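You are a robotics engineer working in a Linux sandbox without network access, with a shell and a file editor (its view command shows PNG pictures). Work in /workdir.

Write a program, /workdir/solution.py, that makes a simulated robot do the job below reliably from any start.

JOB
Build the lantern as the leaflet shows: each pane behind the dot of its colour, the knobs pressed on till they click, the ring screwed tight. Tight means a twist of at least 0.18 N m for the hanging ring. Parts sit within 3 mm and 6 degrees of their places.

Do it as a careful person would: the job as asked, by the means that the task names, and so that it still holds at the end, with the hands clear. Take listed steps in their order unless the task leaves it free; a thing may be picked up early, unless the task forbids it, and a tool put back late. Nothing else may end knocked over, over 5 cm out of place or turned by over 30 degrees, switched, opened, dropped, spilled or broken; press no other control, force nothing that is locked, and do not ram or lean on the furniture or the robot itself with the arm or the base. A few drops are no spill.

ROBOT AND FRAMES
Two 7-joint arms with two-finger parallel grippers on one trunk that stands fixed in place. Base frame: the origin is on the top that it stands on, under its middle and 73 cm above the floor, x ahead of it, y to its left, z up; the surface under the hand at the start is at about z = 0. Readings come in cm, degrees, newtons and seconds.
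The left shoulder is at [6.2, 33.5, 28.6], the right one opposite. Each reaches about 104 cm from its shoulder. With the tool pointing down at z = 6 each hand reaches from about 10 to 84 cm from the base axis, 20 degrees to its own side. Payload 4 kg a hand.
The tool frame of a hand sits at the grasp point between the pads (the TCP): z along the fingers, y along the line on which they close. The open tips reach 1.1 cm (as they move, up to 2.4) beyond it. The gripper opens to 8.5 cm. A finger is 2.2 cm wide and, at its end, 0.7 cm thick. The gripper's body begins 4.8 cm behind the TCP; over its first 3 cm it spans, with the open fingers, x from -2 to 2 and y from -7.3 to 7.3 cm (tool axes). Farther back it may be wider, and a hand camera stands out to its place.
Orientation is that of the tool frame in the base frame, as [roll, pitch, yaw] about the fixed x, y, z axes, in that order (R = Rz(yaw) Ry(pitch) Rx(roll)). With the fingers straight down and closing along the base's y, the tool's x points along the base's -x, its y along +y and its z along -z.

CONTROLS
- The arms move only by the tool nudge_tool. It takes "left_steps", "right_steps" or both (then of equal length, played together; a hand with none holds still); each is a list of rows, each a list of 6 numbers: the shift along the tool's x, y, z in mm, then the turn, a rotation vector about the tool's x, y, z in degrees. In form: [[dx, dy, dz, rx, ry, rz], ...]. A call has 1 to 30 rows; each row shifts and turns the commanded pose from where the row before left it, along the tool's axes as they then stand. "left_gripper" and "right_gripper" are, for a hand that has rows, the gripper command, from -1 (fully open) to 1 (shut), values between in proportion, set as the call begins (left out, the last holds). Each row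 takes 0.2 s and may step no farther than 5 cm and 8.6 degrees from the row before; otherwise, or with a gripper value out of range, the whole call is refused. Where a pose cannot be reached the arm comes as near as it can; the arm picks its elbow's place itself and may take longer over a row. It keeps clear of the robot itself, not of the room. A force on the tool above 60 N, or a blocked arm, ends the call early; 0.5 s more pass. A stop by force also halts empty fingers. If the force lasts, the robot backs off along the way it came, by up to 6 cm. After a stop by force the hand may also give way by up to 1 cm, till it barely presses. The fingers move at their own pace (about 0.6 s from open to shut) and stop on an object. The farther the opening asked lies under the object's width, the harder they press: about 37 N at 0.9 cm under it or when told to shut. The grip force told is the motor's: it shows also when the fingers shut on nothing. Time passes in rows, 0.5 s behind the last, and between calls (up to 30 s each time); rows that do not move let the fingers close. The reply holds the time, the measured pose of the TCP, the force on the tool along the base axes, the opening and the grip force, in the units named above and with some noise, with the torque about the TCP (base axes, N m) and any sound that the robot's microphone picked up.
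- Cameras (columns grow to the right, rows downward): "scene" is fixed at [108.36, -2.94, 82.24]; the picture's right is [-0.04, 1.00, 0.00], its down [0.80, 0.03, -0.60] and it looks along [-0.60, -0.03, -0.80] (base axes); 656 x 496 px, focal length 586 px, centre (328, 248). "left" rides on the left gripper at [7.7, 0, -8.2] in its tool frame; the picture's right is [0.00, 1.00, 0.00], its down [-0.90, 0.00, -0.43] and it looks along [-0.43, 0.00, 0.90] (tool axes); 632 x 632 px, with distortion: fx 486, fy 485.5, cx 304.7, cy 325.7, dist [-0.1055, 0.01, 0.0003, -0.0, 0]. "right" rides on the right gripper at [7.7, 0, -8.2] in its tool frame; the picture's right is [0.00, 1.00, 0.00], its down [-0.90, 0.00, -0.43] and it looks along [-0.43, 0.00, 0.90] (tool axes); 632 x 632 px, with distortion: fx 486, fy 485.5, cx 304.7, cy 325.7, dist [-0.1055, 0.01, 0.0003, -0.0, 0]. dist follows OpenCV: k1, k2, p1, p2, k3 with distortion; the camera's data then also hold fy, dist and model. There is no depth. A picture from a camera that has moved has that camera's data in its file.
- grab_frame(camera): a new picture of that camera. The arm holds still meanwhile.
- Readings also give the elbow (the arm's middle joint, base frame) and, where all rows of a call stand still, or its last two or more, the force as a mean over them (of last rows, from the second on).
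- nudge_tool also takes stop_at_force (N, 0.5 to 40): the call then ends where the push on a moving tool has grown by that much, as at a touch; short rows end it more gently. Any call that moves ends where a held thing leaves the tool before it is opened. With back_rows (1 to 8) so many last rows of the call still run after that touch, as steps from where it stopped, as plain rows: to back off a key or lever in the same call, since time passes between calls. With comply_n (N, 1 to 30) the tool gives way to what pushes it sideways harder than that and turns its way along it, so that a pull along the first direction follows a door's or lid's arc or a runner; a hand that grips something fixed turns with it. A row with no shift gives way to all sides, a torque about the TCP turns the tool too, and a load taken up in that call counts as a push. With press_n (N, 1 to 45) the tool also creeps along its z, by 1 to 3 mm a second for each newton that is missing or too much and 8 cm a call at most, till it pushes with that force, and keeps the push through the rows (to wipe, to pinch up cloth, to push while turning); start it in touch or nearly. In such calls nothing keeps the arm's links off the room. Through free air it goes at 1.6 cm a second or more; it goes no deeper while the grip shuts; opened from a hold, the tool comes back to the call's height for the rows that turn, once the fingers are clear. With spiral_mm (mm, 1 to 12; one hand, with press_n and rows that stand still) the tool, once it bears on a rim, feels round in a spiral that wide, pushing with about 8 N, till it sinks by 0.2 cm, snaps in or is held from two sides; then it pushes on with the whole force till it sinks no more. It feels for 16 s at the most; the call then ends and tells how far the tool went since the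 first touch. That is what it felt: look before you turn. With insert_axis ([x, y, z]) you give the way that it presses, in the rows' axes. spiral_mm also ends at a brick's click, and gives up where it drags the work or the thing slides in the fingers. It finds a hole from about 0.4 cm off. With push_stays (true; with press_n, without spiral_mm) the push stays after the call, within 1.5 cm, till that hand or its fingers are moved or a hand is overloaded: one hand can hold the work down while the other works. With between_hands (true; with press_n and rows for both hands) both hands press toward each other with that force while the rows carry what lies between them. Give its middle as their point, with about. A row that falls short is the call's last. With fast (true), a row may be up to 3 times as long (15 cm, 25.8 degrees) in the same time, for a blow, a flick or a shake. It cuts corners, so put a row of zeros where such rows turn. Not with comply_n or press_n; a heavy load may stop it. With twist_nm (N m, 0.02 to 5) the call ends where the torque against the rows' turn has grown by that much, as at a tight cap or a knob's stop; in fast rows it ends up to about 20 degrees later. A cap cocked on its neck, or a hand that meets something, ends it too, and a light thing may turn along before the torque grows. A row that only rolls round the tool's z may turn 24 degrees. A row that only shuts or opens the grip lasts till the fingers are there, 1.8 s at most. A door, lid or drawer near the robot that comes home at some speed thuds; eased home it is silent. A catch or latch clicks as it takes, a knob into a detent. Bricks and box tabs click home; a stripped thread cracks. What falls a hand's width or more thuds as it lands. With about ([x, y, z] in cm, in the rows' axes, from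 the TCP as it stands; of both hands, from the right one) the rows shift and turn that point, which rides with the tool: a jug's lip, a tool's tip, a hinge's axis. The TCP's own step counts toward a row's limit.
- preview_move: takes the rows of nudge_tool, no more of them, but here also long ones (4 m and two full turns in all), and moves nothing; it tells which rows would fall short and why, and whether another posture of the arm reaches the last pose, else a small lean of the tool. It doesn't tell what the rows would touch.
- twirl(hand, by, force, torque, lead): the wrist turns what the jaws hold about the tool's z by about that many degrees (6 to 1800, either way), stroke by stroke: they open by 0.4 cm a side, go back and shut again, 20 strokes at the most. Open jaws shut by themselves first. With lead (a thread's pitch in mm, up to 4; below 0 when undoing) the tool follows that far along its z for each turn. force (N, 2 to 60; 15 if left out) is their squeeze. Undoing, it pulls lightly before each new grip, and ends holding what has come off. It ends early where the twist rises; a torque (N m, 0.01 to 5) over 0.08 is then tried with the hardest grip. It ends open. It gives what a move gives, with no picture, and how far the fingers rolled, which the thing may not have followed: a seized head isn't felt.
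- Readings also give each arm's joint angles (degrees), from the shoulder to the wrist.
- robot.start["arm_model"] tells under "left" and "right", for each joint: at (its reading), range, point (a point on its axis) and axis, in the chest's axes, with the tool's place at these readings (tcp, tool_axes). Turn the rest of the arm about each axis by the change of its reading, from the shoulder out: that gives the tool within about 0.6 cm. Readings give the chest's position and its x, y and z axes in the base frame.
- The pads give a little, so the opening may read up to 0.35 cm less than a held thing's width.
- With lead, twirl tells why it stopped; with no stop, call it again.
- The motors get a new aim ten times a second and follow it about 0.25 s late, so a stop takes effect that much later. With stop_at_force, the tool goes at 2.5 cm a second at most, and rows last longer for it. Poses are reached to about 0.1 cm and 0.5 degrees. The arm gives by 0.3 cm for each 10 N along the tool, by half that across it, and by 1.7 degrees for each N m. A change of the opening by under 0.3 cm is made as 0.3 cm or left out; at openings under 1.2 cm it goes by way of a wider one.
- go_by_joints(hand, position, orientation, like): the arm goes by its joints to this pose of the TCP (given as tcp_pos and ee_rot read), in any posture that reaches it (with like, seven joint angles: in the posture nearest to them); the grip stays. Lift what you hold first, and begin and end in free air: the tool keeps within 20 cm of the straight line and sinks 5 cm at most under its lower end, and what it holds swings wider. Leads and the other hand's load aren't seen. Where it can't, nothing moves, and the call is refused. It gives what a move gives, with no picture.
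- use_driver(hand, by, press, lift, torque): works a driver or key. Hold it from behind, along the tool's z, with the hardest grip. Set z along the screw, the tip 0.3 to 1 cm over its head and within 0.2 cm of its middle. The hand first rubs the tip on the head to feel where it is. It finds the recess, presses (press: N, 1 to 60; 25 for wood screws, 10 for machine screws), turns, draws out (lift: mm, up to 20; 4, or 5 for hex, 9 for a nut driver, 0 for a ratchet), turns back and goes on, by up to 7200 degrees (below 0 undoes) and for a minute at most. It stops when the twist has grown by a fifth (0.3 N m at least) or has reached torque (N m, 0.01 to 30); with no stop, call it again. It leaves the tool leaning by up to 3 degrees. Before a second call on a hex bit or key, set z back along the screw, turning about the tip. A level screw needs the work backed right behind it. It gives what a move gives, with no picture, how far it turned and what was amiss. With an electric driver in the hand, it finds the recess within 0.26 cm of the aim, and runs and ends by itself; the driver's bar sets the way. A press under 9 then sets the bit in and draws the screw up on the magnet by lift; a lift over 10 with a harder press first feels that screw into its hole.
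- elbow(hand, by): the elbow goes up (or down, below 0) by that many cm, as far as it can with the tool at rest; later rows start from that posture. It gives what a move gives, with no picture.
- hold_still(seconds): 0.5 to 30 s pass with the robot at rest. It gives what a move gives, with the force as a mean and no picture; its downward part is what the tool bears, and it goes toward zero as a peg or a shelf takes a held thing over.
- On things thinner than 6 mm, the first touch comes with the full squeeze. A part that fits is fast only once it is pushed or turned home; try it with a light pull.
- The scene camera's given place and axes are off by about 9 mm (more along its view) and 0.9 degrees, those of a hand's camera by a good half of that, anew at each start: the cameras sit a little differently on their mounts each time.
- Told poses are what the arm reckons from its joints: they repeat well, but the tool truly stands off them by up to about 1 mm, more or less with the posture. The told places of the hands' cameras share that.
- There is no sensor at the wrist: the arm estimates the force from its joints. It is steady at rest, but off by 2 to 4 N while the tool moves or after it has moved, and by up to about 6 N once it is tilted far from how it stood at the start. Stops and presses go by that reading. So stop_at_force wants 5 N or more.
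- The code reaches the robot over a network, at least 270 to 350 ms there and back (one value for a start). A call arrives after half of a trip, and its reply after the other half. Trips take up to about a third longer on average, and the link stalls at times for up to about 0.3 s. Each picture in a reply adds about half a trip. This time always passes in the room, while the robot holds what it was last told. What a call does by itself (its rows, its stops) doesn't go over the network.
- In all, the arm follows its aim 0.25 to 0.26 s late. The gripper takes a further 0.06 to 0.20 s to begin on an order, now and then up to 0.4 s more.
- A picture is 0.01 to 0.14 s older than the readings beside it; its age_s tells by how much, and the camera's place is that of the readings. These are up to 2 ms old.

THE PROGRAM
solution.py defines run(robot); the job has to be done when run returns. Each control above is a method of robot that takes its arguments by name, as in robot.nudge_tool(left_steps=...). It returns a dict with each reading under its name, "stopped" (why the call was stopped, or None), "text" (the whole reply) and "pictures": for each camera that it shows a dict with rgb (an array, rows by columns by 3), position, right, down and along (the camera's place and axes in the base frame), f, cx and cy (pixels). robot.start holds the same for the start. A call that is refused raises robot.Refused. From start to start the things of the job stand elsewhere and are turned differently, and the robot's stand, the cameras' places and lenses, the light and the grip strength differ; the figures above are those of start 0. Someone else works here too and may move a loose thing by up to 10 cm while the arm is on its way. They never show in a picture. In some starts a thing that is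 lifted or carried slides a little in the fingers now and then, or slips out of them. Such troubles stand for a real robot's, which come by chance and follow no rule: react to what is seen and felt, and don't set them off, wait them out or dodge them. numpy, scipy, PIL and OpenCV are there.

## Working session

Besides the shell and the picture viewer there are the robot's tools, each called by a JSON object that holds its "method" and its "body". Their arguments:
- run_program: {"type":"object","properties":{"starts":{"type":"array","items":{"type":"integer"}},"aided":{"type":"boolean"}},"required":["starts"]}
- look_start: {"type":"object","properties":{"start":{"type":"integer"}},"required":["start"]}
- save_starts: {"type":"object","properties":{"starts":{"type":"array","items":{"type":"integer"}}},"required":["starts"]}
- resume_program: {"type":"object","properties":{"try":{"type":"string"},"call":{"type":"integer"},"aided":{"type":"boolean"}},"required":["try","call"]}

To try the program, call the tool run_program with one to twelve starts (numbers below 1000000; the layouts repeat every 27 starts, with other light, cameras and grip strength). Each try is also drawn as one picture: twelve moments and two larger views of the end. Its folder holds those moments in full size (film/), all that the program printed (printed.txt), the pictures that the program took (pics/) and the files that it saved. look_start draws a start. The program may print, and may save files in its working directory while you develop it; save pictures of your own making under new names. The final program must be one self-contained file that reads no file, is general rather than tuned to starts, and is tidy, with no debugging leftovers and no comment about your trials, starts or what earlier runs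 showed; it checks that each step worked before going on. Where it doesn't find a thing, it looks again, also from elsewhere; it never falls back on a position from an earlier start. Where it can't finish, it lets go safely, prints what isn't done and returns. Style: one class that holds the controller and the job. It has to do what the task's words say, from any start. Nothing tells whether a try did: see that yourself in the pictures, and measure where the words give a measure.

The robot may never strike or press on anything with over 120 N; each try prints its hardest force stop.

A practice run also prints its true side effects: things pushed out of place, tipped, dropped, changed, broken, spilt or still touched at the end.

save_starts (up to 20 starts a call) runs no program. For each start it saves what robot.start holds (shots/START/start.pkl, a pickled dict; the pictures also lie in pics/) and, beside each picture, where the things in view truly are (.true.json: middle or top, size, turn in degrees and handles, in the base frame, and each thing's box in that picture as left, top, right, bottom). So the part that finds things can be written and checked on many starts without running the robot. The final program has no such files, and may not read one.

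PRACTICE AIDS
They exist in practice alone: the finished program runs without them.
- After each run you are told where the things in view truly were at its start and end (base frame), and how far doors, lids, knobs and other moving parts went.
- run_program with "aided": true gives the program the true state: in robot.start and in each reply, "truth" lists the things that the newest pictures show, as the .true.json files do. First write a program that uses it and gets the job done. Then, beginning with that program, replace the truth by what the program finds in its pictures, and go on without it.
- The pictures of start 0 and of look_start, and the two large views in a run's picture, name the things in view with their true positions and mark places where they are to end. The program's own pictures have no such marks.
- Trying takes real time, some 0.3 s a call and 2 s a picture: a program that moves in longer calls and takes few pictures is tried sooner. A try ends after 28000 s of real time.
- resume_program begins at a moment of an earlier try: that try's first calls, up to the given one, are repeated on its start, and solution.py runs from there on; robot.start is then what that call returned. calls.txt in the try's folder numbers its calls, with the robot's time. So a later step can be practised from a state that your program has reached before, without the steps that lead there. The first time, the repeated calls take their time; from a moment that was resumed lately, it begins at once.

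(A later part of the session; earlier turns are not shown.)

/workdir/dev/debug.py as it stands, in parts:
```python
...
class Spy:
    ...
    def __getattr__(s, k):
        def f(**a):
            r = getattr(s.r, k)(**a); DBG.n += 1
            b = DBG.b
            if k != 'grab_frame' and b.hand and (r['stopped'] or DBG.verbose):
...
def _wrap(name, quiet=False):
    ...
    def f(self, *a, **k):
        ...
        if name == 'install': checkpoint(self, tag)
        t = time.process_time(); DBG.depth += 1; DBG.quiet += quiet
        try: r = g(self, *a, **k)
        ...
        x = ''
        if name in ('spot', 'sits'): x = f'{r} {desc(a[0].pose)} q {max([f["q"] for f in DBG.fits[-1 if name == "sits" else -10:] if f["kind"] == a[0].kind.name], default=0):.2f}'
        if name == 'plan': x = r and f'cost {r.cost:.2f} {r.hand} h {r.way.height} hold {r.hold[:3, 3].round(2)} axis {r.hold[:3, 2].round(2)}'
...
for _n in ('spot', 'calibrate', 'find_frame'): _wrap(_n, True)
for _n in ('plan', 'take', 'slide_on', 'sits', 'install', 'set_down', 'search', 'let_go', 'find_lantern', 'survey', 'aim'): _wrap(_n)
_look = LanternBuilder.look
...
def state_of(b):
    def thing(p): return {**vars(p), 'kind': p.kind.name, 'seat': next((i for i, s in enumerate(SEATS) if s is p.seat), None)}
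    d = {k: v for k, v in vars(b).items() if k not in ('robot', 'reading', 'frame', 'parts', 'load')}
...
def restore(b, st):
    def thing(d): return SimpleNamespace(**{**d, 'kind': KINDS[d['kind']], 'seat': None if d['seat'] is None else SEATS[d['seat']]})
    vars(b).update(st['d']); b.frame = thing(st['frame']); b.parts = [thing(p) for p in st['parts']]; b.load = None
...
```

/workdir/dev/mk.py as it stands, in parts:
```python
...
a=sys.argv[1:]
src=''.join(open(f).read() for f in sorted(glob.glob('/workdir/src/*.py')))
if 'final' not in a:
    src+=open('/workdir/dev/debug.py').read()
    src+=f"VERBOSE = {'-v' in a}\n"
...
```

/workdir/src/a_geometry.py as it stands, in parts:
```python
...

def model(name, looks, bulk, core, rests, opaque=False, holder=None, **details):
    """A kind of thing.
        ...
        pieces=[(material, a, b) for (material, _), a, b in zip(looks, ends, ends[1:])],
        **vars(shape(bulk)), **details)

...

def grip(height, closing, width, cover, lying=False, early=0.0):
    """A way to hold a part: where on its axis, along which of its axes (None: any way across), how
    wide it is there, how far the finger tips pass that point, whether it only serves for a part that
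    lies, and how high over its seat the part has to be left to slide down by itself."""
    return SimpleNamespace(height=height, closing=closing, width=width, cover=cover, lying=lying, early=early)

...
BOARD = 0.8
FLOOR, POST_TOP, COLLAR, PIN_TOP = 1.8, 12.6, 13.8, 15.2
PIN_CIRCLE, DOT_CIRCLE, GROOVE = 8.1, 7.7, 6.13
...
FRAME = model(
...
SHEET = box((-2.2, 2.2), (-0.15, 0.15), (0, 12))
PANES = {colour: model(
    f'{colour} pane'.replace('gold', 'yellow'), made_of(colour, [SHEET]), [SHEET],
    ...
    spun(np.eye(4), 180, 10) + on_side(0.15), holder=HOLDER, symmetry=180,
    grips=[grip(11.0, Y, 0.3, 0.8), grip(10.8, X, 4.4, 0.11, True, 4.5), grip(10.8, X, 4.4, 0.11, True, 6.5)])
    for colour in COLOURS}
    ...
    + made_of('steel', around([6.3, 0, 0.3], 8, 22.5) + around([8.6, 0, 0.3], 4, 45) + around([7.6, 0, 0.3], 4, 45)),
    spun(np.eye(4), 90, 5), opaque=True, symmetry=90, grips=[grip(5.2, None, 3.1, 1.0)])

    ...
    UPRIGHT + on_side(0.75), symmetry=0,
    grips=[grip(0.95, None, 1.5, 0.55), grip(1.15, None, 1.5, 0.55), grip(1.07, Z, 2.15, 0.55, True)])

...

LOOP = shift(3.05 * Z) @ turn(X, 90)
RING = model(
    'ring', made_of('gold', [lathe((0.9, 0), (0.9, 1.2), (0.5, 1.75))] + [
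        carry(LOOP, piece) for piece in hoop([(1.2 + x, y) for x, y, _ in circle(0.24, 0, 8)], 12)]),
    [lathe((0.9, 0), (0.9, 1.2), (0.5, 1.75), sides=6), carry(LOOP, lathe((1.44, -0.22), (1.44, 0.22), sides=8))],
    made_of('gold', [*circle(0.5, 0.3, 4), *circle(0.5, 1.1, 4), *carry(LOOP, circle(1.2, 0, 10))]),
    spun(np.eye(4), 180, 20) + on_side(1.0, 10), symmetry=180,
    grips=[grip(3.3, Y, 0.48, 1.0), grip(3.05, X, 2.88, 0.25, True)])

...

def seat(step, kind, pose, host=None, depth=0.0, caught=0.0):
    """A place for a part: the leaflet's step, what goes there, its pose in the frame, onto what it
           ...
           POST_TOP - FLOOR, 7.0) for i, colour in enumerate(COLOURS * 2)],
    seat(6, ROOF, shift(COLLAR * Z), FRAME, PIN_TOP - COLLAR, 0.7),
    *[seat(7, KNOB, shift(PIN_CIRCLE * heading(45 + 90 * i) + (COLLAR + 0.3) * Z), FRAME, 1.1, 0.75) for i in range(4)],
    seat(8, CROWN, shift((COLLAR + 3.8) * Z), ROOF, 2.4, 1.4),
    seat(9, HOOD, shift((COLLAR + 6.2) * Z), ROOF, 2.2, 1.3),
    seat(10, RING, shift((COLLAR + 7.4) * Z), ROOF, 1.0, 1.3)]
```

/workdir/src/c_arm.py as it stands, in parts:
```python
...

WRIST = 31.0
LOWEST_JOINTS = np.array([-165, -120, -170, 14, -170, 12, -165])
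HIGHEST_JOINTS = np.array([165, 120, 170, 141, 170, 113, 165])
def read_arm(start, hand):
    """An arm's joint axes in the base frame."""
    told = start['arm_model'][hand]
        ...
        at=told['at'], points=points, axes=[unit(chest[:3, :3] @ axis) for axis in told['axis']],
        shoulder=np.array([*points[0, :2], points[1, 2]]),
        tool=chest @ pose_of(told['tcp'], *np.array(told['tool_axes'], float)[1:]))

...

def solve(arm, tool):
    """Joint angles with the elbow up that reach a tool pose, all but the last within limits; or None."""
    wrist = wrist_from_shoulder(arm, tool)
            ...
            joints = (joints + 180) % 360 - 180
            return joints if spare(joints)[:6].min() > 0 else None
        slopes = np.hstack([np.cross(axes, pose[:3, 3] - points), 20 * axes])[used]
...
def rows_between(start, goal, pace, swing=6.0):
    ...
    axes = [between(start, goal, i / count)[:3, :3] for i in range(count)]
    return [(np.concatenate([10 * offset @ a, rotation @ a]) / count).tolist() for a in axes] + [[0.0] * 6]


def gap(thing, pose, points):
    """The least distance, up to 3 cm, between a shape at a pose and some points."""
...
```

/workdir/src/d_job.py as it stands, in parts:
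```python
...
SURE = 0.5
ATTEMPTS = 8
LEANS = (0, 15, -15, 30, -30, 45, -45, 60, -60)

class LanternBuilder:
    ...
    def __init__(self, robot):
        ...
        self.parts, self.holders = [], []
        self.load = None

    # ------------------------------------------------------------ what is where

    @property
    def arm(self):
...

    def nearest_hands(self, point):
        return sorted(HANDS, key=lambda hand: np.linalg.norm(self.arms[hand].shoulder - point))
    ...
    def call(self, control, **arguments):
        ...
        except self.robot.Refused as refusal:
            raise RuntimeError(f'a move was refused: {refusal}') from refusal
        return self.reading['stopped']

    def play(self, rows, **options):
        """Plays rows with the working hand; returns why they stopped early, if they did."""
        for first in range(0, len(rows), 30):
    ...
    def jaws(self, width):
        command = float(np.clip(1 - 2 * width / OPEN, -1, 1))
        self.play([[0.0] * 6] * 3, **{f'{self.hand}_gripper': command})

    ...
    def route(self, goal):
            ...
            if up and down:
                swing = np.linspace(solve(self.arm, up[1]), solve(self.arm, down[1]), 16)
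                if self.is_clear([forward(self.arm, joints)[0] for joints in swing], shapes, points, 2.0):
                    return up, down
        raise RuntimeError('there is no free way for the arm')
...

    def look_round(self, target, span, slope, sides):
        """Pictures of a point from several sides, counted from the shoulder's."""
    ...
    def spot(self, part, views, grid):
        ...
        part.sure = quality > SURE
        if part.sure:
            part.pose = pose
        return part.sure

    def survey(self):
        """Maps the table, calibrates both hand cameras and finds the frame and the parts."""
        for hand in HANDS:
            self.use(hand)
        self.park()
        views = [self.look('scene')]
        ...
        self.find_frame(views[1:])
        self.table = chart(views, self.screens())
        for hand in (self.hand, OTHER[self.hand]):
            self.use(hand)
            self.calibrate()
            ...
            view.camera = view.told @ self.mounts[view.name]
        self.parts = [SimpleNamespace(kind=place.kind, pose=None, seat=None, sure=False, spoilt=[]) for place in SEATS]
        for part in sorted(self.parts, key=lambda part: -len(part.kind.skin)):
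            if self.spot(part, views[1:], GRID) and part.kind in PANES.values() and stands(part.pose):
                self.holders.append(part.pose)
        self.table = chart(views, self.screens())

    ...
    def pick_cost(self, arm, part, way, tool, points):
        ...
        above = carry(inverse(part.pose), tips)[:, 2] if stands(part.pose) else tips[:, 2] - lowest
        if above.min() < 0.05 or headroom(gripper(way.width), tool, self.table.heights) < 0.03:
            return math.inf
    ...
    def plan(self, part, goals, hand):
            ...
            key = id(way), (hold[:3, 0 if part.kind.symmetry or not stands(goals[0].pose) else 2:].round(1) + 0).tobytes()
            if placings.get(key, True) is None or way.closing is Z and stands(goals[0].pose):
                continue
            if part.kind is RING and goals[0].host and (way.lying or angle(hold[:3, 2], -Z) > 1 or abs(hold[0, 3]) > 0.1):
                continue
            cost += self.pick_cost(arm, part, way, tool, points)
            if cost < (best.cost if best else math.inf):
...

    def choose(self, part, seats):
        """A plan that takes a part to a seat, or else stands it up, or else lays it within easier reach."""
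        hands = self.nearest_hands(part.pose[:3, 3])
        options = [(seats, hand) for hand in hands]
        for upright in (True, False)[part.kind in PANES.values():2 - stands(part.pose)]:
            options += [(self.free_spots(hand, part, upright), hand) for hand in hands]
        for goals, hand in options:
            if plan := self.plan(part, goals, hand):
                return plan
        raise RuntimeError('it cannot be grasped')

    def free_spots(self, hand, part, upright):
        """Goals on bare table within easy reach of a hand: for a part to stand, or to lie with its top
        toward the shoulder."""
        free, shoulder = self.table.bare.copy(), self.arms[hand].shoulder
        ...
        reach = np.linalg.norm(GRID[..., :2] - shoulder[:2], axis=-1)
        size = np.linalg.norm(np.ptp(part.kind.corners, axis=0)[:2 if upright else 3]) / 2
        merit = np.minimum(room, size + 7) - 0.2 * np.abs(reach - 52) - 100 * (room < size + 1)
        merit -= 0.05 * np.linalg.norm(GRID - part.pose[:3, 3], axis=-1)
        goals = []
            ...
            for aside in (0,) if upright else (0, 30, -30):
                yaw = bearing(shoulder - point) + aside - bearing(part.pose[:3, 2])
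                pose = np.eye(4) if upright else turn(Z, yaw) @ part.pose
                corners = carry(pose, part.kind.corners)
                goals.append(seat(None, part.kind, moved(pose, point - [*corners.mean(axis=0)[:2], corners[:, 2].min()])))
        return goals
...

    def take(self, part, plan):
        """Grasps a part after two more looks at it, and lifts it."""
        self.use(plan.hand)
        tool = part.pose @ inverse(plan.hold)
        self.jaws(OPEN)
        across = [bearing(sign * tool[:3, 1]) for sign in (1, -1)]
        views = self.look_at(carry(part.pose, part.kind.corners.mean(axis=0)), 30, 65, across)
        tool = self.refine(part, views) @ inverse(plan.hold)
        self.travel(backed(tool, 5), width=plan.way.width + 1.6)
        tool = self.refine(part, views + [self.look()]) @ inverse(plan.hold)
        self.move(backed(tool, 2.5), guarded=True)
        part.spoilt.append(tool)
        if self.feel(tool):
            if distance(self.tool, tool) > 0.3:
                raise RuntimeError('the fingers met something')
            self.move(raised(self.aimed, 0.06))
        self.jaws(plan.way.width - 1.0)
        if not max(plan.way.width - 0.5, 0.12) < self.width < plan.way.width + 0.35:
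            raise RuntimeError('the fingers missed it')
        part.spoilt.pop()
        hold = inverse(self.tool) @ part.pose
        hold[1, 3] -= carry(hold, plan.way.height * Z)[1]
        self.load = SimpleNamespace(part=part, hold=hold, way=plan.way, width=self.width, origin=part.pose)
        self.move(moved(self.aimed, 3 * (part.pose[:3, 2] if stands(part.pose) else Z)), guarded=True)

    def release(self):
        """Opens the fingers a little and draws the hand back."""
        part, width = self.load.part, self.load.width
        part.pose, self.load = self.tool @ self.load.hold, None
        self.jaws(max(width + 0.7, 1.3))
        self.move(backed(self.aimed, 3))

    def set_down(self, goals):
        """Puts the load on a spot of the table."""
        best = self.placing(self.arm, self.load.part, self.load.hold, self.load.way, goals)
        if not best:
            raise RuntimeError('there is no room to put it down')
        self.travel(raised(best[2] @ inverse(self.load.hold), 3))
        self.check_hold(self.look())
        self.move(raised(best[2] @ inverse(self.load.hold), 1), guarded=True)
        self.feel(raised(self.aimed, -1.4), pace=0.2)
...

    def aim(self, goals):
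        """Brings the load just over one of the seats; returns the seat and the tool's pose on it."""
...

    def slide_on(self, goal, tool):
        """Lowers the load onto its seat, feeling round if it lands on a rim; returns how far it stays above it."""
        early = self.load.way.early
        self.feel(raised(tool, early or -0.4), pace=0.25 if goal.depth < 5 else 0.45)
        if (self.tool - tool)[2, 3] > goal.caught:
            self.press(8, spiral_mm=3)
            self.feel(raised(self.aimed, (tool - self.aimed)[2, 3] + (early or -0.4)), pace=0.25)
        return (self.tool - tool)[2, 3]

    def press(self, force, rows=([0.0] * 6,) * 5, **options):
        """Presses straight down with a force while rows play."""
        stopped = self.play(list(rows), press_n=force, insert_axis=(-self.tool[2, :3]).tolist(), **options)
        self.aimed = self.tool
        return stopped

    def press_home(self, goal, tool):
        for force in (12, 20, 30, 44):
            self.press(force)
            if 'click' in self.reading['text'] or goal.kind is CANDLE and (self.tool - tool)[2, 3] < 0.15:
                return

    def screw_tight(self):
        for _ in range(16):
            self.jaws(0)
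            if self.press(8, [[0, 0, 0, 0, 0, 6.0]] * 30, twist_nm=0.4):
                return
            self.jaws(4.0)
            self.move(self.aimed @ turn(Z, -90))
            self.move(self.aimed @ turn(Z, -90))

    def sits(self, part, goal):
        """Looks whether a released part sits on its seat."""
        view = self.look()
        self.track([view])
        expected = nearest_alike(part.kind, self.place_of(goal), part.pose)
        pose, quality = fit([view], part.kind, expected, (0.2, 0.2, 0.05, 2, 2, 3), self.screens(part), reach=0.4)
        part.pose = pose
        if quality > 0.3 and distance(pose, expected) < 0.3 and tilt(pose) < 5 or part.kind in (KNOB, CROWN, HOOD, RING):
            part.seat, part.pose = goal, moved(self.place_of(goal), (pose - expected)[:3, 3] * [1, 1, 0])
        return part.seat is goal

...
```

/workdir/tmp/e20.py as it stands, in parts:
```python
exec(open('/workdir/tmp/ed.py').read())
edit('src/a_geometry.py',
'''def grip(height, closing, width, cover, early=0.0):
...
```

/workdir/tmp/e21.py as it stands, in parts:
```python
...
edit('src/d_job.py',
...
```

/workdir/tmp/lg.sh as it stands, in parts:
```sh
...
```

```bash
cd /workdir && cp -r src tmp/src_bak_014 && cat > tmp/e15.py <<'E'
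exec(open('/workdir/tmp/ed.py').read())
G,A,J='src/a_geometry.py','src/c_arm.py','src/d_job.py'
edit(G,
'''def model(name, looks, bulk, core, rests, opaque=False, holder=None, **details):''',
'''def model(name, looks, bulk, core, rests, opaque=False, holder=None, spacing=0.9, **details):''',
'**vars(shape(bulk)), **details)','**vars(shape(bulk, spacing)), **details)',
'''def grip(height, closing, width, cover, lying=False, early=0.0):
    """A way to hold a part: where on its axis, along which of its axes (None: any way across), how
    wide it is there, how far the finger tips pass that point, whether it only serves for a part that
    lies, and how high over its seat the part has to be left to slide down by itself."""
    return SimpleNamespace(height=height, closing=closing, width=width, cover=cover, lying=lying, early=early)''',
'''def grip(height, closing, width, cover, lying=False, low=False, early=0.0):
    """A way to hold a part.

    height: where on its axis; closing: along which of its axes (None: any way across); width: how wide
    it is there; cover: how far the finger tips pass that point; lying: it only serves for a part that
    lies; low: the tips go right down to the table; early: how high over its seat the part is let go.
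    """
    return SimpleNamespace(height=height, closing=closing, width=width, cover=cover, lying=lying or low, low=low,
                           early=early)''',
'FLOOR, POST_TOP, COLLAR, PIN_TOP = 1.8, 12.6, 13.8, 15.2','FLOOR, POST_TOP, COLLAR, EAVES, PIN_TOP = 1.8, 12.6, 13.8, 13.88, 15.2',
'''grips=[grip(11.0, Y, 0.3, 0.8), grip(10.8, X, 4.4, 0.11, True, 4.5), grip(10.8, X, 4.4, 0.11, True, 6.5)])''',
'''grips=[grip(11.0, Y, 0.3, 0.8)] + [grip(10.8, X, 4.4, 0.1, low=True, early=early) for early in (4.5, 6.5)])''',
'opaque=True, symmetry=90, grips','opaque=True, spacing=0.5, symmetry=90, grips',
'''grips=[grip(0.95, None, 1.5, 0.55), grip(1.15, None, 1.5, 0.55), grip(1.07, Z, 2.15, 0.55, True)])''',
'''grips=[grip(height, None, 1.5, 0.55, early=0.25) for height in (0.95, 1.15)]
    + [grip(1.07, Z, 2.15, 0.55, lying=True)])''',
'''LOOP = shift(3.05 * Z) @ turn(X, 90)
RING = model(
    'ring', made_of('gold', [lathe((0.9, 0), (0.9, 1.2), (0.5, 1.75))] + [
        carry(LOOP, piece) for piece in hoop([(1.2 + x, y) for x, y, _ in circle(0.24, 0, 8)], 12)]),
    [lathe((0.9, 0), (0.9, 1.2), (0.5, 1.75), sides=6), carry(LOOP, lathe((1.44, -0.22), (1.44, 0.22), sides=8))],
    made_of('gold', [*circle(0.5, 0.3, 4), *circle(0.5, 1.1, 4), *carry(LOOP, circle(1.2, 0, 10))]),
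    spun(np.eye(4), 180, 20) + on_side(1.0, 10), symmetry=180,
    grips=[grip(3.3, Y, 0.48, 1.0), grip(3.05, X, 2.88, 0.25, True)])''',
'''NUT = (0.88, 0), (0.88, 1.05), (0.45, 1.5)
LOOP = shift(2.7 * Z) @ turn(X, 90)
RING = model(
    'ring', made_of('gold', [lathe(*NUT)] + [
        carry(LOOP, piece) for piece in hoop([(1.2 + x, y) for x, y, _ in circle(0.28, 0, 8)], 12)]),
    [lathe(*NUT, sides=8), carry(LOOP, lathe((1.46, -0.22), (1.46, 0.22), sides=8))],
    made_of('gold', [*circle(0.5, 0.3, 4), *circle(0.5, 1.0, 4), *carry(LOOP, circle(1.2, 0, 10))]),
    spun(np.eye(4), 180, 20) + on_side(1.06, 11), symmetry=180,
    grips=[grip(3.1, Y, 0.55, 1.0), grip(2.7, X, 2.92, 0.1, low=True)])''',
'def seat(step, kind, pose, host=None, depth=0.0, caught=0.0):','def seat(step, kind, pose, host=None, depth=2.0, caught=0.8):',
'''    seat(6, ROOF, shift(COLLAR * Z), FRAME, PIN_TOP - COLLAR, 0.7),
    *[seat(7, KNOB, shift(PIN_CIRCLE * heading(45 + 90 * i) + (COLLAR + 0.3) * Z), FRAME, 1.1, 0.75) for i in range(4)],
    seat(8, CROWN, shift((COLLAR + 3.8) * Z), ROOF, 2.4, 1.4),
    seat(9, HOOD, shift((COLLAR + 6.2) * Z), ROOF, 2.2, 1.3),
    seat(10, RING, shift((COLLAR + 7.4) * Z), ROOF, 1.0, 1.3)]''',
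'''    seat(6, ROOF, shift(EAVES * Z), FRAME, PIN_TOP - EAVES, 0.65),
    *[seat(7, KNOB, shift(PIN_CIRCLE * heading(45 + 90 * i) + (EAVES + 0.3) * Z), FRAME, 1.05, 0.7) for i in range(4)],
    seat(8, CROWN, shift((EAVES + 3.8) * Z), ROOF, 2.4, 1.4),
    seat(9, HOOD, shift((EAVES + 6.2) * Z), ROOF, 2.2, 1.3),
    seat(10, RING, shift((EAVES + 7.45) * Z), ROOF, 1.0, 1.3)]''')

edit(A,'WRIST = 31.0\n','WRIST, LINK_RADIUS = 31.0, 6.5\n',
'''    """An arm's joint axes in the base frame."""''','''    """An arm's joint axes in the base frame, and which way its last joint rolls the tool."""''',
'''        shoulder=np.array([*points[0, :2], points[1, 2]]),
''','''        shoulder=np.array([*points[0, :2], points[1, 2]]), floor=np.zeros(GRID.shape[:2]),
        spin=np.sign(np.dot(told['axis'][6], told['tool_axes'][2])),
''',
'''def solve(arm, tool):
    """Joint angles with the elbow up that reach a tool pose, all but the last within limits; or None."""''',
'''def links_clear(arm, points):
    """Whether the upper arm and the forearm stay above the arm's floor, given the points of its joints."""
    links = np.vstack([np.linspace(arm.shoulder, points[3], 8)[2:], np.linspace(points[3], points[5], 6)])
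    return bool(np.all(links[:, 2] > arm.floor[cells(links)]))


def solve(arm, tool):
    """Joint angles with the elbow up that reach a tool pose, all but the last within limits and with the
    links clear of the room; or None."""''',
'return joints if spare(joints)[:6].min() > 0 else None','return joints if spare(joints)[:6].min() > 0 and links_clear(arm, points) else None',
'''def gap(thing, pose, points):''','''def rolls(degrees, step):
    """Rows for nudge_tool that turn the tool about its own axis and come to rest."""
    count = math.ceil(abs(degrees) / step)
    return [[0.0] * 5 + [float(degrees / count)]] * count + [STILL] * 2


def gap(thing, pose, points):''',
"for a in axes] + [[0.0] * 6]","for a in axes] + [STILL]",
'LOWEST_JOINTS =','STILL = [0.0] * 6\nLOWEST_JOINTS =')

edit(J,'ATTEMPTS = 8\n','ATTEMPTS = 10\nWOUND = 140.0\n',
'''        self.load = None

    # ------------------------------------------------------------ what is where''','''        self.load = None
        self.clicked = False
        self.doubts = []

    # ------------------------------------------------------------ what is where''',
'''    def nearest_hands(self, point):''','''    def update_floor(self):
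        """Tells the arms how high their links have to stay over each place."""
        heights, points = self.table.heights.astype(np.float32), self.obstacles()
        np.maximum.at(heights, cells(points), points[:, 2])
        for arm in self.arms.values():
            arm.floor = cv2.dilate(heights, disc(4.5)) + LINK_RADIUS

    def nearest_hands(self, point):''',
'''from refusal
        return''','''from refusal
        sounds = self.reading['text'].partition('heard')[2].partition('\\n')[0]
        self.clicked |= 'snap' in sounds or 'click' in sounds
        return''',
"self.play([[0.0] * 6] * 3, **{f'{self.hand}_gripper': command})","self.play([STILL] * 3, **{f'{self.hand}_gripper': command})",
'''                swing = np.linspace(solve(self.arm, up[1]), solve(self.arm, down[1]), 16)
                if self.is_clear([forward(self.arm, joints)[0] for joints in swing], shapes, points, 2.0):
                    return up, down''','''                ends = solve(self.arm, up[1]), solve(self.arm, down[1])
                swing = [forward(self.arm, joints) for joints in np.linspace(*ends, 16)]
                if (all(links_clear(self.arm, joints) for _, _, joints in swing)
                        and self.is_clear([tool for tool, _, _ in swing], shapes, points, 2.0)):
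                    return up, down''')
method('travel','''
    def swing(self, goal, joints, halvings=3):
        """Goes to a pose by the joints; a swing that is refused as too wide is made in halves."""
        rotation = Rotation.from_matrix(goal[:3, :3]).as_euler('xyz', degrees=True)
        try:
            stopped = self.call('go_by_joints', hand=self.hand, position=goal[:3, 3].tolist(),
                                orientation=rotation.tolist(), like=joints.tolist())
        except RuntimeError:
            if not halvings:
                raise
            halfway = (self.joints + joints) / 2
            self.swing(forward(self.arm, halfway)[0], halfway, halvings - 1)
            self.swing(goal, joints, halvings - 1)
        else:
            self.aimed = self.tool if stopped else goal
            if stopped:
                raise RuntimeError(f'a swing was cut short: {stopped}')

    def travel(self, goal, stay_aloft=False, width=None):
        """Takes the hand over everything to a pose, or only to the top of the way down to it."""
        up, down = self.route(goal)
        for pose in up:
            if distance(self.tool, pose) > 0.5:
                self.move(pose)
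        self.swing(down[1], solve(self.arm, down[1]))
        if width is not None:
            self.jaws(width)
        for pose in [] if stay_aloft else [down[0], goal]:
            if distance(self.tool, pose) > 0.5:
                self.move(pose, guarded=True)
''')
method('look_at','''
    def hidden_share(self, part, eye):
        """How much of a part other things hide from the eye."""
        points = carry(part.pose, part.kind.corners)
        rays = np.linspace(eye, points, 30)
        hidden = np.any(rays[..., 2] < self.table.heights[cells(rays)] - 2, axis=0)
        for thing, pose in self.screens(part):
            local = inverse(pose)
            hidden |= behind(thing.body, carry(local, eye), carry(local, points))
        return hidden.mean()

    def look_at(self, target, span, slope=75, sides=(), part=None):
        """A picture of a point from about this far and this steeply, if possible looking toward one of
        sides and with nothing in front of the part that is there."""
        options, points = [], self.obstacles(self.load and self.load.part)
        for pitch, yaw in itertools.product((slope, slope - 15, slope + 15), range(0, 360, 20)):
            along = math.cos(math.radians(pitch)) * heading(yaw) - math.sin(math.radians(pitch)) * Z
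            tool = pose_of(target - span * along, heading(yaw), along) @ inverse(CAMERA_MOUNT)
            cost = strain(self.arm, tool)
            if cost < math.inf and self.is_clear([tool], self.carried(), points, 2.5):
                swing = np.abs(solve(self.arm, tool) - self.joints).max()
                detour = min((angle(heading(yaw), heading(side)) + swing / 8 for side in sides), default=swing)
                hidden = self.hidden_share(part, target - span * along) if part else 0
                options.append((cost + abs(pitch - slope) / 20 + detour / 90 + 3 * hidden, tool))
        if not options:
            return []
        self.travel(min(options, key=lambda option: option[0])[1])
        return [self.look()]
''')
method('look_round','''
    def look_round(self, target, span, slope, sides, part=None):
        """Pictures of a point from several sides, counted from the shoulder's."""
        return [view for side in sides
                for view in self.look_at(target, span, slope, [bearing(target - self.arm.shoulder) + side], part)]
''')
edit(J,'''        if part.sure:
            part.pose = pose
        return part.sure''','''        if part.sure:
            part.pose = pose
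            self.holders += [pose] * (part.kind in PANES.values() and stands(pose))
        return part.sure''',
'''        for hand in HANDS:
            self.use(hand)
        self.park()''','''        self.update_floor()
        for hand in HANDS:
            self.use(hand)
        self.park()''',
'''        self.table = chart(views, self.screens())
        for hand in (self.hand''','''        self.table = chart(views, self.screens())
        self.update_floor()
        for hand in (self.hand''',
'''        self.parts = [SimpleNamespace(kind=place.kind, pose=None, seat=None, sure=False, spoilt=[]) for place in SEATS]
        for part in sorted(self.parts, key=lambda part: -len(part.kind.skin)):
            if self.spot(part, views[1:], GRID) and part.kind in PANES.values() and stands(part.pose):
                self.holders.append(part.pose)
''','''        self.parts = [SimpleNamespace(kind=place.kind, pose=None, sure=False, goal=None, seat=None, tries=0, spoilt=[])
                      for place in SEATS]
        for part in sorted(self.parts, key=lambda part: -len(part.kind.skin)):
            self.spot(part, views[1:], GRID)
''')
method('grasps','''
    def closings(self, part, way):
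        """The nearly level lines along which the fingers may close on a part."""
        if way.closing is not None:
            lines = [sign * part.pose[:3, :3] @ way.closing for sign in (1, -1)]
        elif stands(part.pose):
            lines = [unit(np.cross(part.pose[:3, 2], heading(yaw))) for yaw in range(0, 360, 15)]
        else:
            lines = [sign * unit(np.cross(part.pose[:3, 2], Z)) for sign in (1, -1)]
        return [line for line in lines if abs(line[2]) < 0.5]

    def lowered(self, part, way, tool):
        """A grasp with the tips brought down to the table, or None if the pads then miss the part."""
        lowest = carry(part.pose, part.kind.corners)[:, 2].min()
        tool = raised(tool, lowest + 0.03 - carry(tool, gripper(way.width).tips)[:, 2].min())
        contacts = carry(inverse(tool) @ part.pose, way.height * Z + np.outer([-0.5, 0.5], way.width * way.closing))
        on_pads = contacts[:, 2].max() < finger_reach(way.width) - way.cover and np.abs(contacts[:, 0]).max() < 0.8
        return tool if on_pads else None

    def grasps(self, part):
        """Ways to hold a part as it lies: (cost, grip, tool pose), the plainest first."""
        upright, found = stands(part.pose), []
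        for rank, way in enumerate(part.kind.grips):
            if way.lying and upright:
                continue
            asides = (0, 0.55, -0.55, 0.7, -0.7) if way.low else (0, 0.4, -0.4, 0.75, -0.75)
            for closing, lean in itertools.product(self.closings(part, way), LEANS):
                at = pose_of(carry(part.pose, way.height * Z), closing, -part.pose[:3, 2] if upright else -Z)
                for aside, cover in itertools.product(asides, {way.cover, min(way.cover, 0.25)}):
                    tool = at @ turn(Y, lean) @ shift([-aside, 0, cover - finger_reach(way.width)])
                    tool = self.lowered(part, way, tool) if way.low else tool
                    if tool is not None:
                        found.append((0.5 * rank + abs(lean) / 30 + abs(aside) + 0.5 * (cover < way.cover), way, tool))
        return sorted(found, key=lambda grasp: grasp[0])
''')
edit(J,'''        if above.min() < 0.05 or headroom(gripper(way.width), tool, self.table.heights) < 0.03:''',
'''        if not way.low and above.min() < 0.05 or headroom(gripper(way.width), tool, self.table.heights) < -0.2 * way.low:''')
method('placing','''
    def stances(self, part, hold, way, goal):
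        """The poses in which a held part may be put on a goal. The tool leans only so far; a ring that
        needs more is stood on the table askew, and rights itself."""
        place, approach = self.place_of(goal), hold[2, :3]
        if not stands(place):
            return [place]
        lean, rock = angle(approach, -Z), np.eye(4)
        if goal.host and lean > (1 if part.kind is RING else 95 if way.low else 50):
            return []
        if part.kind is RING and lean > 75:
            if lean > 91:
                return []
            rock = shift(0.015 * (lean - 75) * Z) @ turn(unit(np.cross(approach, -Z)), lean - 75)
        if part.kind.symmetry and goal.host is FRAME or part.kind in PANES.values():
            return [place @ turn(Z, yaw) for yaw in range(0, 360, part.kind.symmetry)]
        return [place @ turn(Z, yaw - bearing(hold[1, :3])) @ rock for yaw in np.arange(0, 360, 22.5)]

    def placing(self, arm, part, hold, way, goals):
        """The best of the goals for a held part: (cost, goal, part's pose), or None."""
        points, wide, best = self.obstacles(part), gripper(way.width + 0.7), None
        for goal in goals:
            for pose in self.stances(part, hold, way, goal):
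                tool = raised(pose, way.early * bool(goal.host)) @ inverse(hold)
                height = headroom(gripper(way.width), tool, self.table.heights)
                if height < -0.3:
                    continue
                room = min(gap(wide, at, points) for at in (tool, raised(tool, 2), raised(tool, 5), backed(tool, 3)))
                cost = float(ramp(room, 1.5, 0.0) + ramp(height, 0.0, -0.3)) + ((180 - tilt(tool)) / 70) ** 2
                if room > 0.08 and cost < (best[0] if best else math.inf):
                    hover = raised(pose @ inverse(hold), self.hover_height(goal))
                    cost += max(strain(arm, at) for at in (tool, hover, backed(tool, 3)))
                    if cost < math.inf and goal.host and part.kind is RING:
                        cost += abs(arm.spin * solve(arm, tool)[6] + WOUND) / 60
                    if cost < (best[0] if best else math.inf):
                        best = cost, goal, pose
        return best
''')
edit(J,'''            if placings.get(key, True) is None or way.closing is Z and stands(goals[0].pose):
                continue
            if part.kind is RING and goals[0].host and (way.lying or angle(hold[:3, 2], -Z) > 1 or abs(hold[0, 3]) > 0.1):
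                continue
''','''            off_axis = part.kind is RING and goals[0].host and abs(hold[0, 3]) > 0.1
            if placings.get(key, True) is None or off_axis or not self.stances(part, hold, way, goals[0]):
                continue
''',
'''        if goal.host and lean > (1 if part.kind is RING else 95 if way.low else 50):''',
'''        if way.closing is Z or goal.host and lean > (8 if part.kind is RING else 95 if way.low else 50):''')
method('choose','''
    def choose(self, part, seats):
        """A plan that takes a part to a seat, or else stands it up, or else lays it within easier reach."""
        hands, is_pane = self.nearest_hands(part.pose[:3, 3]), part.kind in PANES.values()
        options = [(seats, hand) for hand in hands]
        for upright in [True] * (not is_pane) + [False] * (not stands(part.pose)):
            options += [(self.free_spots(hand, part.kind, part.pose, upright), hand) for hand in hands]
        poses = [part.pose] + [part.pose @ UPSIDE_DOWN] * (is_pane and not stands(part.pose))
        for (goals, hand), part.pose in itertools.product(options, poses):
            if plan := self.plan(part, goals, hand):
                return plan
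        part.sure = False
        raise RuntimeError('it cannot be grasped')
''')
edit(G,'PANES = {colour','UPSIDE_DOWN = shift(12 * Z) @ turn(X, 180)\nPANES = {colour')
edit(J,'def free_spots(self, hand, part, upright):','def free_spots(self, hand, kind, origin, upright):',
'''        """Goals on bare table within easy reach of a hand: for a part to stand, or to lie with its top
        toward the shoulder."""''','''        """Goals on bare table within easy reach of a hand: for a part to stand, or to lie as it did at
        its origin but with its top toward the shoulder."""''',
'np.ptp(part.kind.corners, axis=0)[:2 if upright else 3]','np.ptp(kind.corners, axis=0)[:2 if upright else 3]',
'GRID - part.pose[:3, 3], axis=-1)','GRID - origin[:3, 3], axis=-1)',
'''                yaw = bearing(shoulder - point) + aside - bearing(part.pose[:3, 2])
                pose = np.eye(4) if upright else turn(Z, yaw) @ part.pose
                corners = carry(pose, part.kind.corners)
                goals.append(seat(None, part.kind, moved(''','''                yaw = bearing(shoulder - point) + aside - bearing(origin[:3, 2])
                pose = np.eye(4) if upright else turn(Z, yaw) @ origin
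                corners = carry(pose, kind.corners)
                goals.append(seat(None, kind, moved(''')
s=open('/workdir/'+J).read()
s=s[:s.index('    def take(self, part, plan):')]+'''    def take(self, part, plan):
        """Grasps a part after two more looks at it, and lifts it."""
        self.use(plan.hand)
        way, tool = plan.way, part.pose @ inverse(plan.hold)
        self.jaws(OPEN)
        across = [bearing(sign * tool[:3, 1]) for sign in (1, -1)]
        middle = carry(part.pose, part.kind.corners.mean(axis=0))
        views = self.look_at(middle, 30, (55, 65, 75)[part.tries % 3], across, part)
        tool = self.refine(part, views) @ inverse(plan.hold)
        self.travel(backed(tool, 5), width=way.width + 1.6)
        tool = self.refine(part, views + [self.look()]) @ inverse(plan.hold)
        self.move(backed(tool, 2.5), guarded=True)
        if trouble := self.grasp(way, tool):
            part.spoilt.append(tool)
            self.jaws(way.width + 1.6)
            self.move(backed(self.aimed, 3))
            raise RuntimeError(trouble)
        hold = inverse(self.tool) @ part.pose
        hold[1, 3] -= carry(hold, way.height * Z)[1]
        self.load = SimpleNamespace(part=part, hold=hold, way=way, width=self.width, origin=part.pose)
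        self.move(moved(self.aimed, 3 * (part.pose[:3, 2] if stands(part.pose) else Z)), guarded=True)

    def grasp(self, way, tool):
        """Brings the fingers round a part and shuts them; returns what went wrong, if anything did."""
        if self.feel(tool) or way.low and self.feel(raised(tool, -0.6), pace=0.1):
            if (tool[:3, 3] - self.tool[:3, 3]) @ tool[:3, 2] > 0.3:
                return 'the fingers met something'
            self.move(raised(self.aimed, 0.03 + finger_reach(way.width) - finger_reach(self.width)))
        self.jaws(way.width - 1.0)
        return None if max(way.width - 0.5, 0.12) < self.width < way.width + 0.35 else 'the fingers missed it'

    def release(self):
        """Opens the fingers a little and draws the hand back."""
        part, width = self.load.part, self.load.width
        part.pose, self.load = self.tool @ self.load.hold, None
        self.jaws(max(width + 0.7, 1.3))
        self.move(backed(self.aimed, 3))

    def set_down(self, goals):
        """Puts the load on a spot of the table."""
        part = self.load.part
        best = self.placing(self.arm, part, self.load.hold, self.load.way, goals)
        if not best:
            raise RuntimeError('there is no room to put it down')
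        (_, goal, pose), part.goal = best, None
        self.travel(raised(pose @ inverse(self.load.hold), goal.depth + 1))
        self.check_hold(self.look())
        tool = pose @ inverse(self.load.hold)
        self.move(raised(tool, goal.depth + 0.3), guarded=True)
        self.slide_on(goal, tool)
        self.release()

'''+s[s.index('    def aim(self, goals):'):s.index('    def slide_on(self, goal, tool):')]+'''    def slide_on(self, goal, tool):
        """Lowers the load onto its seat, feeling round if it lands on a rim; returns how far it stays above it."""
        end = goal.host and self.load.way.early or -0.4
        self.feel(raised(tool, end), pace=0.25 if goal.depth < 5 else 0.45)
        if (self.tool - tool)[2, 3] > goal.caught and self.holding():
            self.press(8, spiral_mm=3)
            self.aimed = self.tool
            self.feel(raised(self.aimed, (tool - self.aimed)[2, 3] + end), pace=0.25)
        if not self.holding():
            raise RuntimeError('it has slipped out of the fingers')
        return (self.tool - tool)[2, 3]

    def press(self, force, rows=(STILL,) * 5, **options):
        """Presses straight down with a force while rows play; returns why they stopped early, if they did."""
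        return self.play(list(rows), press_n=force, insert_axis=(-self.tool[2, :3]).tolist(), **options)

    def lift_off(self):
        """Takes the hand up from what it has pressed on, which lets it find its commanded pose again."""
        self.play(rows_between(self.tool, raised(self.tool, 5), 2.0))
        self.aimed = self.tool

    # ------------------------------------------------------------ fastening

    def push_home(self, part, forces):
        """Presses on a part's top with the shut finger tips, harder and harder until it clicks."""
        top, points = carry(part.pose, part.kind.corners[:, 2].max() * Z), self.obstacles(part)
        options, travel = [], max(0.0, (part.pose - self.place_of(part.goal))[2, 3]) + 0.4
        for hand, yaw, lean in itertools.product(HANDS, range(0, 360, 30), (0, 10, -10, 20, -20)):
            tool = backed(pose_of(top, heading(yaw), -Z) @ turn(Y, lean), finger_reach(0))
            room = gap(gripper(0), raised(tool, -travel), points)
            if room > 0.1:
                cost = max(strain(self.arms[hand], raised(tool, height)) for height in (0, 6)) + abs(lean) / 15
                swing = angle(tool[:3, 0], self.tool[:3, 0]) / 200 if hand == self.hand else 1.5
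                options.append((cost + swing + float(ramp(room, 1.5, 0.0)), hand, tool))
        cost, hand, tool = min(options, key=lambda option: option[0], default=(math.inf, None, None))
        if cost == math.inf:
            raise RuntimeError('its top cannot be reached')
        self.use(hand)
        self.travel(raised(tool, 2), width=0)
        self.feel(raised(tool, -travel), pace=0.25)
        for force in forces:
            if not self.clicked:
                self.press(force)
        self.lift_off()

    def twist_borne(self):
        """Turns the ring on by small steps; returns by how much the torque drops when the jaws let it go."""
        def torque():
            self.call('hold_still', seconds=0.5)
            return self.reading[f'{self.hand}_wrist_torque'][2]

        self.jaws(4.0)
        slack = torque()
        self.jaws(0)
        for _ in range(6):
            self.press(6, rolls(2.5, 2.5))
            if (loaded := torque()) > slack + 0.36:
                break
        self.jaws(4.0)
        return loaded - torque()

    def screw_tight(self):
        """Screws the held ring down, half a turn at a time, until it bears the twist asked for."""
        part, hold, level = self.load.part, self.load.hold, self.tool[2, 3]
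        self.load = None
        self.press(6, rolls(WOUND - self.arm.spin * self.joints[6], 6), twist_nm=0.8)
        for _ in range(30):
            if self.arm.spin * self.joints[6] > WOUND - 20:
                level -= 0.05
                self.jaws(4.0)
                self.play([[0, 0, -10 * max(0.0, level - 0.6 - self.tool[2, 3]), 0, 0, 0]] + rolls(-180, 15))
            self.jaws(0)
            if self.width < 0.3:
                self.jaws(4.0)
                self.lift_off()
                raise RuntimeError('it has not caught the thread')
            stopped = self.press(6, rolls(WOUND - self.arm.spin * self.joints[6], 6.5), twist_nm=0.4)
            if stopped and self.twist_borne() > 0.24 and self.twist_borne() > 0.24:
                break
        else:
            self.doubts.append('the ring did not get tight')
        part.pose = self.tool @ hold
        self.jaws(4.0)
        self.lift_off()

    def sits(self, part, views):
        """Finds a part on or over its seat, if it shows there; tells whether it sits right. It takes more
        than one picture to tell how high it is."""
        self.track(views or [self.look()])
        place = shift(self.place_of(part.goal)[:3, 3]) @ turn(Z, bearing(part.pose[:3, 0]))
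        heights = np.arange(0, part.goal.depth + 0.3, 0.6) if len(views) > 1 else [0]
        slack = (0.3, 0.3, 0.5, 5, 5, 5) if len(views) > 1 else (0.2, 0.2, 0.05, 2, 2, 3)
        pose, quality = max((fit(views, part.kind, raised(place, height), slack, self.screens(part), reach=0.4)
                             for height in heights if views), key=lambda found: found[1], default=(None, 0.0))
        part.sure = quality > 0.35
        if part.sure:
            part.pose = pose
        return part.sure and distance(pose, place) < 0.35 and tilt(pose) < 6

    def inspect(self, part):
        """Looks from several sides whether a part sits on its seat."""
        top = self.place_of(part.goal)[:3, 3] + part.kind.corners[:, 2].max() * Z
        return self.sits(part, self.look_round(top, 27, 50, (60, -60), part))

    def secure(self, part, felt_home):
        """Checks a part that was let go on its seat, and presses it home where that is needed."""
        sits = felt_home and self.sits(part, [self.look()]) or self.inspect(part)
        if part.sure and part.kind is KNOB:
            for _ in range(2):
                if not self.clicked:
                    self.push_home(part, (20, 32, 45))
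                    sits = self.clicked or self.inspect(part)
            self.doubts += ['a knob did not click'] * (sits and not self.clicked)
        elif part.sure and not sits and part.kind in (CANDLE, *PANES.values()):
            self.push_home(part, (18,))
            sits = self.inspect(part)
        place = self.place_of(part.goal)
        if not sits and part.sure and part.kind in (CANDLE, KNOB, RING) and distance(part.pose, place) < 0.6:
            self.doubts.append(f'the {part.kind.name} may not be quite home')
        elif not sits:
            part.goal = None
            raise RuntimeError('it does not sit right')
        part.seat, part.pose = part.goal, levelled(part.pose, place[2, 3])

    # ------------------------------------------------------------ the steps

    def deliver(self, part, seats):
        """Takes a part to one of the seats and lets it go there, or moves it so that the next try can;
        tells whether it was felt to go all the way down."""
        if not part.sure:
            self.search(part)
        plan = self.choose(part, seats)
        self.take(part, plan)
        if plan.goals is not seats:
            self.set_down(plan.goals)
            return False
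        for _ in range(4):
            part.goal, tool = self.aim(seats)
            self.clicked = False
            short = self.slide_on(part.goal, tool)
            if short < part.goal.caught:
                if part.kind is RING:
                    self.screw_tight()
                else:
                    self.release()
                return short < 0.35 or part.kind in (KNOB, RING)
            self.move(raised(self.aimed, 2))
        raise RuntimeError('it does not go onto its seat')

    def install(self, part, seats):
        """One try at fitting a part; one that was last over its seat is looked for there."""
        self.update_floor()
        felt_home = not part.goal and self.deliver(part, seats)
        if part.goal:
            self.secure(part, felt_home)

    def let_go(self):
        """Leaves the fingers empty: a part that is still in them is put back, or on a free spot."""
        for _ in range(3):
            if not self.holding():
                break
            kind, origin = self.load.part.kind, self.load.origin
            spots = [] if kind in PANES.values() and stands(origin) else self.free_spots(
                self.hand, kind, origin, stands(origin))
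            try:
                self.set_down([seat(None, kind, origin)] + spots)
            except RuntimeError as trouble:
                print(f'{kind.name}: {trouble}')
        if self.holding():
            self.feel(raised(self.aimed, -60), pace=1.0)
            self.load.part.sure = False
            self.release()
        elif self.load:
            self.load.part.pose, self.load.part.sure, self.load = self.tool @ self.load.hold, False, None

    def seats_for(self, part, step):
        taken = [id(other.goal) for other in self.parts if other is not part]
        return [place for place in SEATS if place.step == step and place.kind is part.kind and id(place) not in taken]

    def turn_of(self, part):
        """The order within a step: parts that lie go first, then the nearest; troublesome ones wait."""
        if part.pose is None:
            return True, part.tries // 3, True, math.inf
        reach = min(np.linalg.norm(arm.shoulder - part.pose[:3, 3]) for arm in self.arms.values())
        return not part.goal, part.tries // 3, stands(part.pose), reach

    def build(self):
        for step in sorted({place.step for place in SEATS}):
            while waiting := [part for part in self.parts if not part.seat and self.seats_for(part, step)]:
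                part = min(waiting, key=self.turn_of)
                part.tries += 1
                if part.tries > ATTEMPTS:
                    raise RuntimeError(f'the {part.kind.name} could not be fitted')
                try:
                    self.install(part, self.seats_for(part, step))
                except RuntimeError as trouble:
                    print(f'{part.kind.name}: {trouble}')
                    self.let_go()

    def run(self):
        for stage in (lambda: (self.survey(), self.build()), self.park):
            try:
                stage()
            except RuntimeError as trouble:
                print(f'Stopped: {trouble}.')
        missing = [part.kind.name for part in self.parts if not part.seat] if self.parts else ['all parts']
        for doubt in self.doubts:
            print(f'Not sure: {doubt}.')
        print(f'Not fitted: {", ".join(missing)}.' if missing else 'All parts are fitted.')


def run(robot):
    LanternBuilder(robot).run()
'''
open('/workdir/'+J,'w').write(s)
edit('dev/debug.py',
"if name in ('spot', 'sits'): x = f'{r} {desc(a[0].pose)} q {max([f[\"q\"] for f in DBG.fits[-1 if name == \"sits\" else -10:] if f[\"kind\"] == a[0].kind.name], default=0):.2f}'",
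"if name in ('spot', 'sits'): x = f'{r} {desc(a[0].pose)} q {max([f[\"q\"] for f in DBG.fits[n0:] if f[\"kind\"] == a[0].kind.name], default=0):.2f}'\n        if name == 'sits': x += f' views {len(a[1])} off {(a[0].pose - self.place_of(a[0].goal))[:3, 3].round(2)}'\n        if name == 'twist_borne': x = f'{r:.2f}'\n        if name == 'push_home': x = f'clicked {self.clicked}'",
"t = time.process_time(); DBG.depth += 1","n0 = len(DBG.fits); t = time.process_time(); DBG.depth += 1",
"'survey', 'aim'): _wrap(_n)","'survey', 'aim', 'twist_borne', 'push_home', 'screw_tight'): _wrap(_n)",
"'seat': next((i for i, s in enumerate(SEATS) if s is p.seat), None)}","**{k: next((i for i, s in enumerate(SEATS) if s is getattr(p, k, None)), None) for k in ('seat', 'goal')}}",
"'seat': None if d['seat'] is None else SEATS[d['seat']]})","**{k: None if d[k] is None else SEATS[d[k]] for k in ('seat', 'goal')}})",
"""            r = getattr(s.r, k)(**a); DBG.n += 1
""","""            try: r = getattr(s.r, k)(**a)
            except s.Refused as e: say('REFUSED', k, str(e)[:150]); raise
            DBG.n += 1
""")
E
python3 tmp/e15.py && python3 dev/mk.py -v && grep -h -o "heard.*" runs/01[34]*/log.txt | cut -c1-60 | sort | uniq -c | sort -rn | head -5; grep -hE "= slide_on|= sits" runs/013*/log.txt | sed -E 's/\[[0-9.]+s cpu.*//; s/ +/ /g' | awk '/slide_on/{a=$0; sub(/.*short/,"",a); next}{print $4,$5,$6,$NF, a}' | cut -c1-90 | head -30
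```

```text
      7 heard: snap
      4 heard: thud
      3 heard: thud, thud
      1 heard: thud, thud, thud, thud
      1 heard: thud, thud, thud
candlestick candlestick True 0.93  [ 0.1 0.09 -0.21] 
drip pan drip 0.82  [0.04 0.05 0.09] 
candle candle True 0.75  [ 0.03 -0.01 0.15] 
red pane red 0.00  [ 0.07 0.06 10.29] 
candlestick candlestick True 0.84  [ 0.02 0.1 -0.31] 
drip pan drip 0.69  [-0.02 -0.03 0.12] 
candle candle True 0.82  [-0.03 -0.07 0.04] 
red pane red 0.86  [ 0.1 0.03 -0.05] 
blue pane blue 0.83  [-0.11 0.01 -0.09] 
green pane green 0.89  [ 0.06 0.02 -0.07] 
yellow pane yellow 0.00  [ 5.000e-02 -1.000e-02 1.044e+01] 
candlestick candlestick True 0.88  [ 0.01 -0.04 -0.3 ] 
drip pan drip 0.68  [ 0.02 -0.01 0.08] 
candle candle True 0.77  [ 0.04 -0.05 0.1 ] 
red pane red 0.85  [-0.06 0.04 -0.09] 
green pane green 0.83  [-0.05 -0.04 -0.12] 
blue pane blue 0.82  [-0.01 0.04 -0.05] 
yellow pane yellow 0.82  [-0.08 0.01 -0.1 ] 
red pane red 0.81  [ 0.16 0.19 -0.27] 
green pane green 0.00  [ 0.06 0.11 10.37] 
candlestick candlestick True 0.90  [ 0.05 0.06 -0.28] 
drip pan drip 0.72  [ 0.04 -0.06 0.02] 
candle candle True 0.73  [ 0.02 -0.04 0.06] 
red pane red 0.87  [-0. -0.02 0.17] 
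green pane green 0.93  [ 0.07 0.07 -0.03] 
blue pane blue 0.74  [ 0.03 -0.01 -0.04] 
yellow pane yellow 0.58  [ 0.04 -0.04 0. ] 
red pane red 0.87  [-0.04 -0.05 1.09] 
green pane green 0.83  [ 0.01 -0.03 -0.03] 
blue pane blue 0.87  [ 0.02 -0.03 -0.02] 
```

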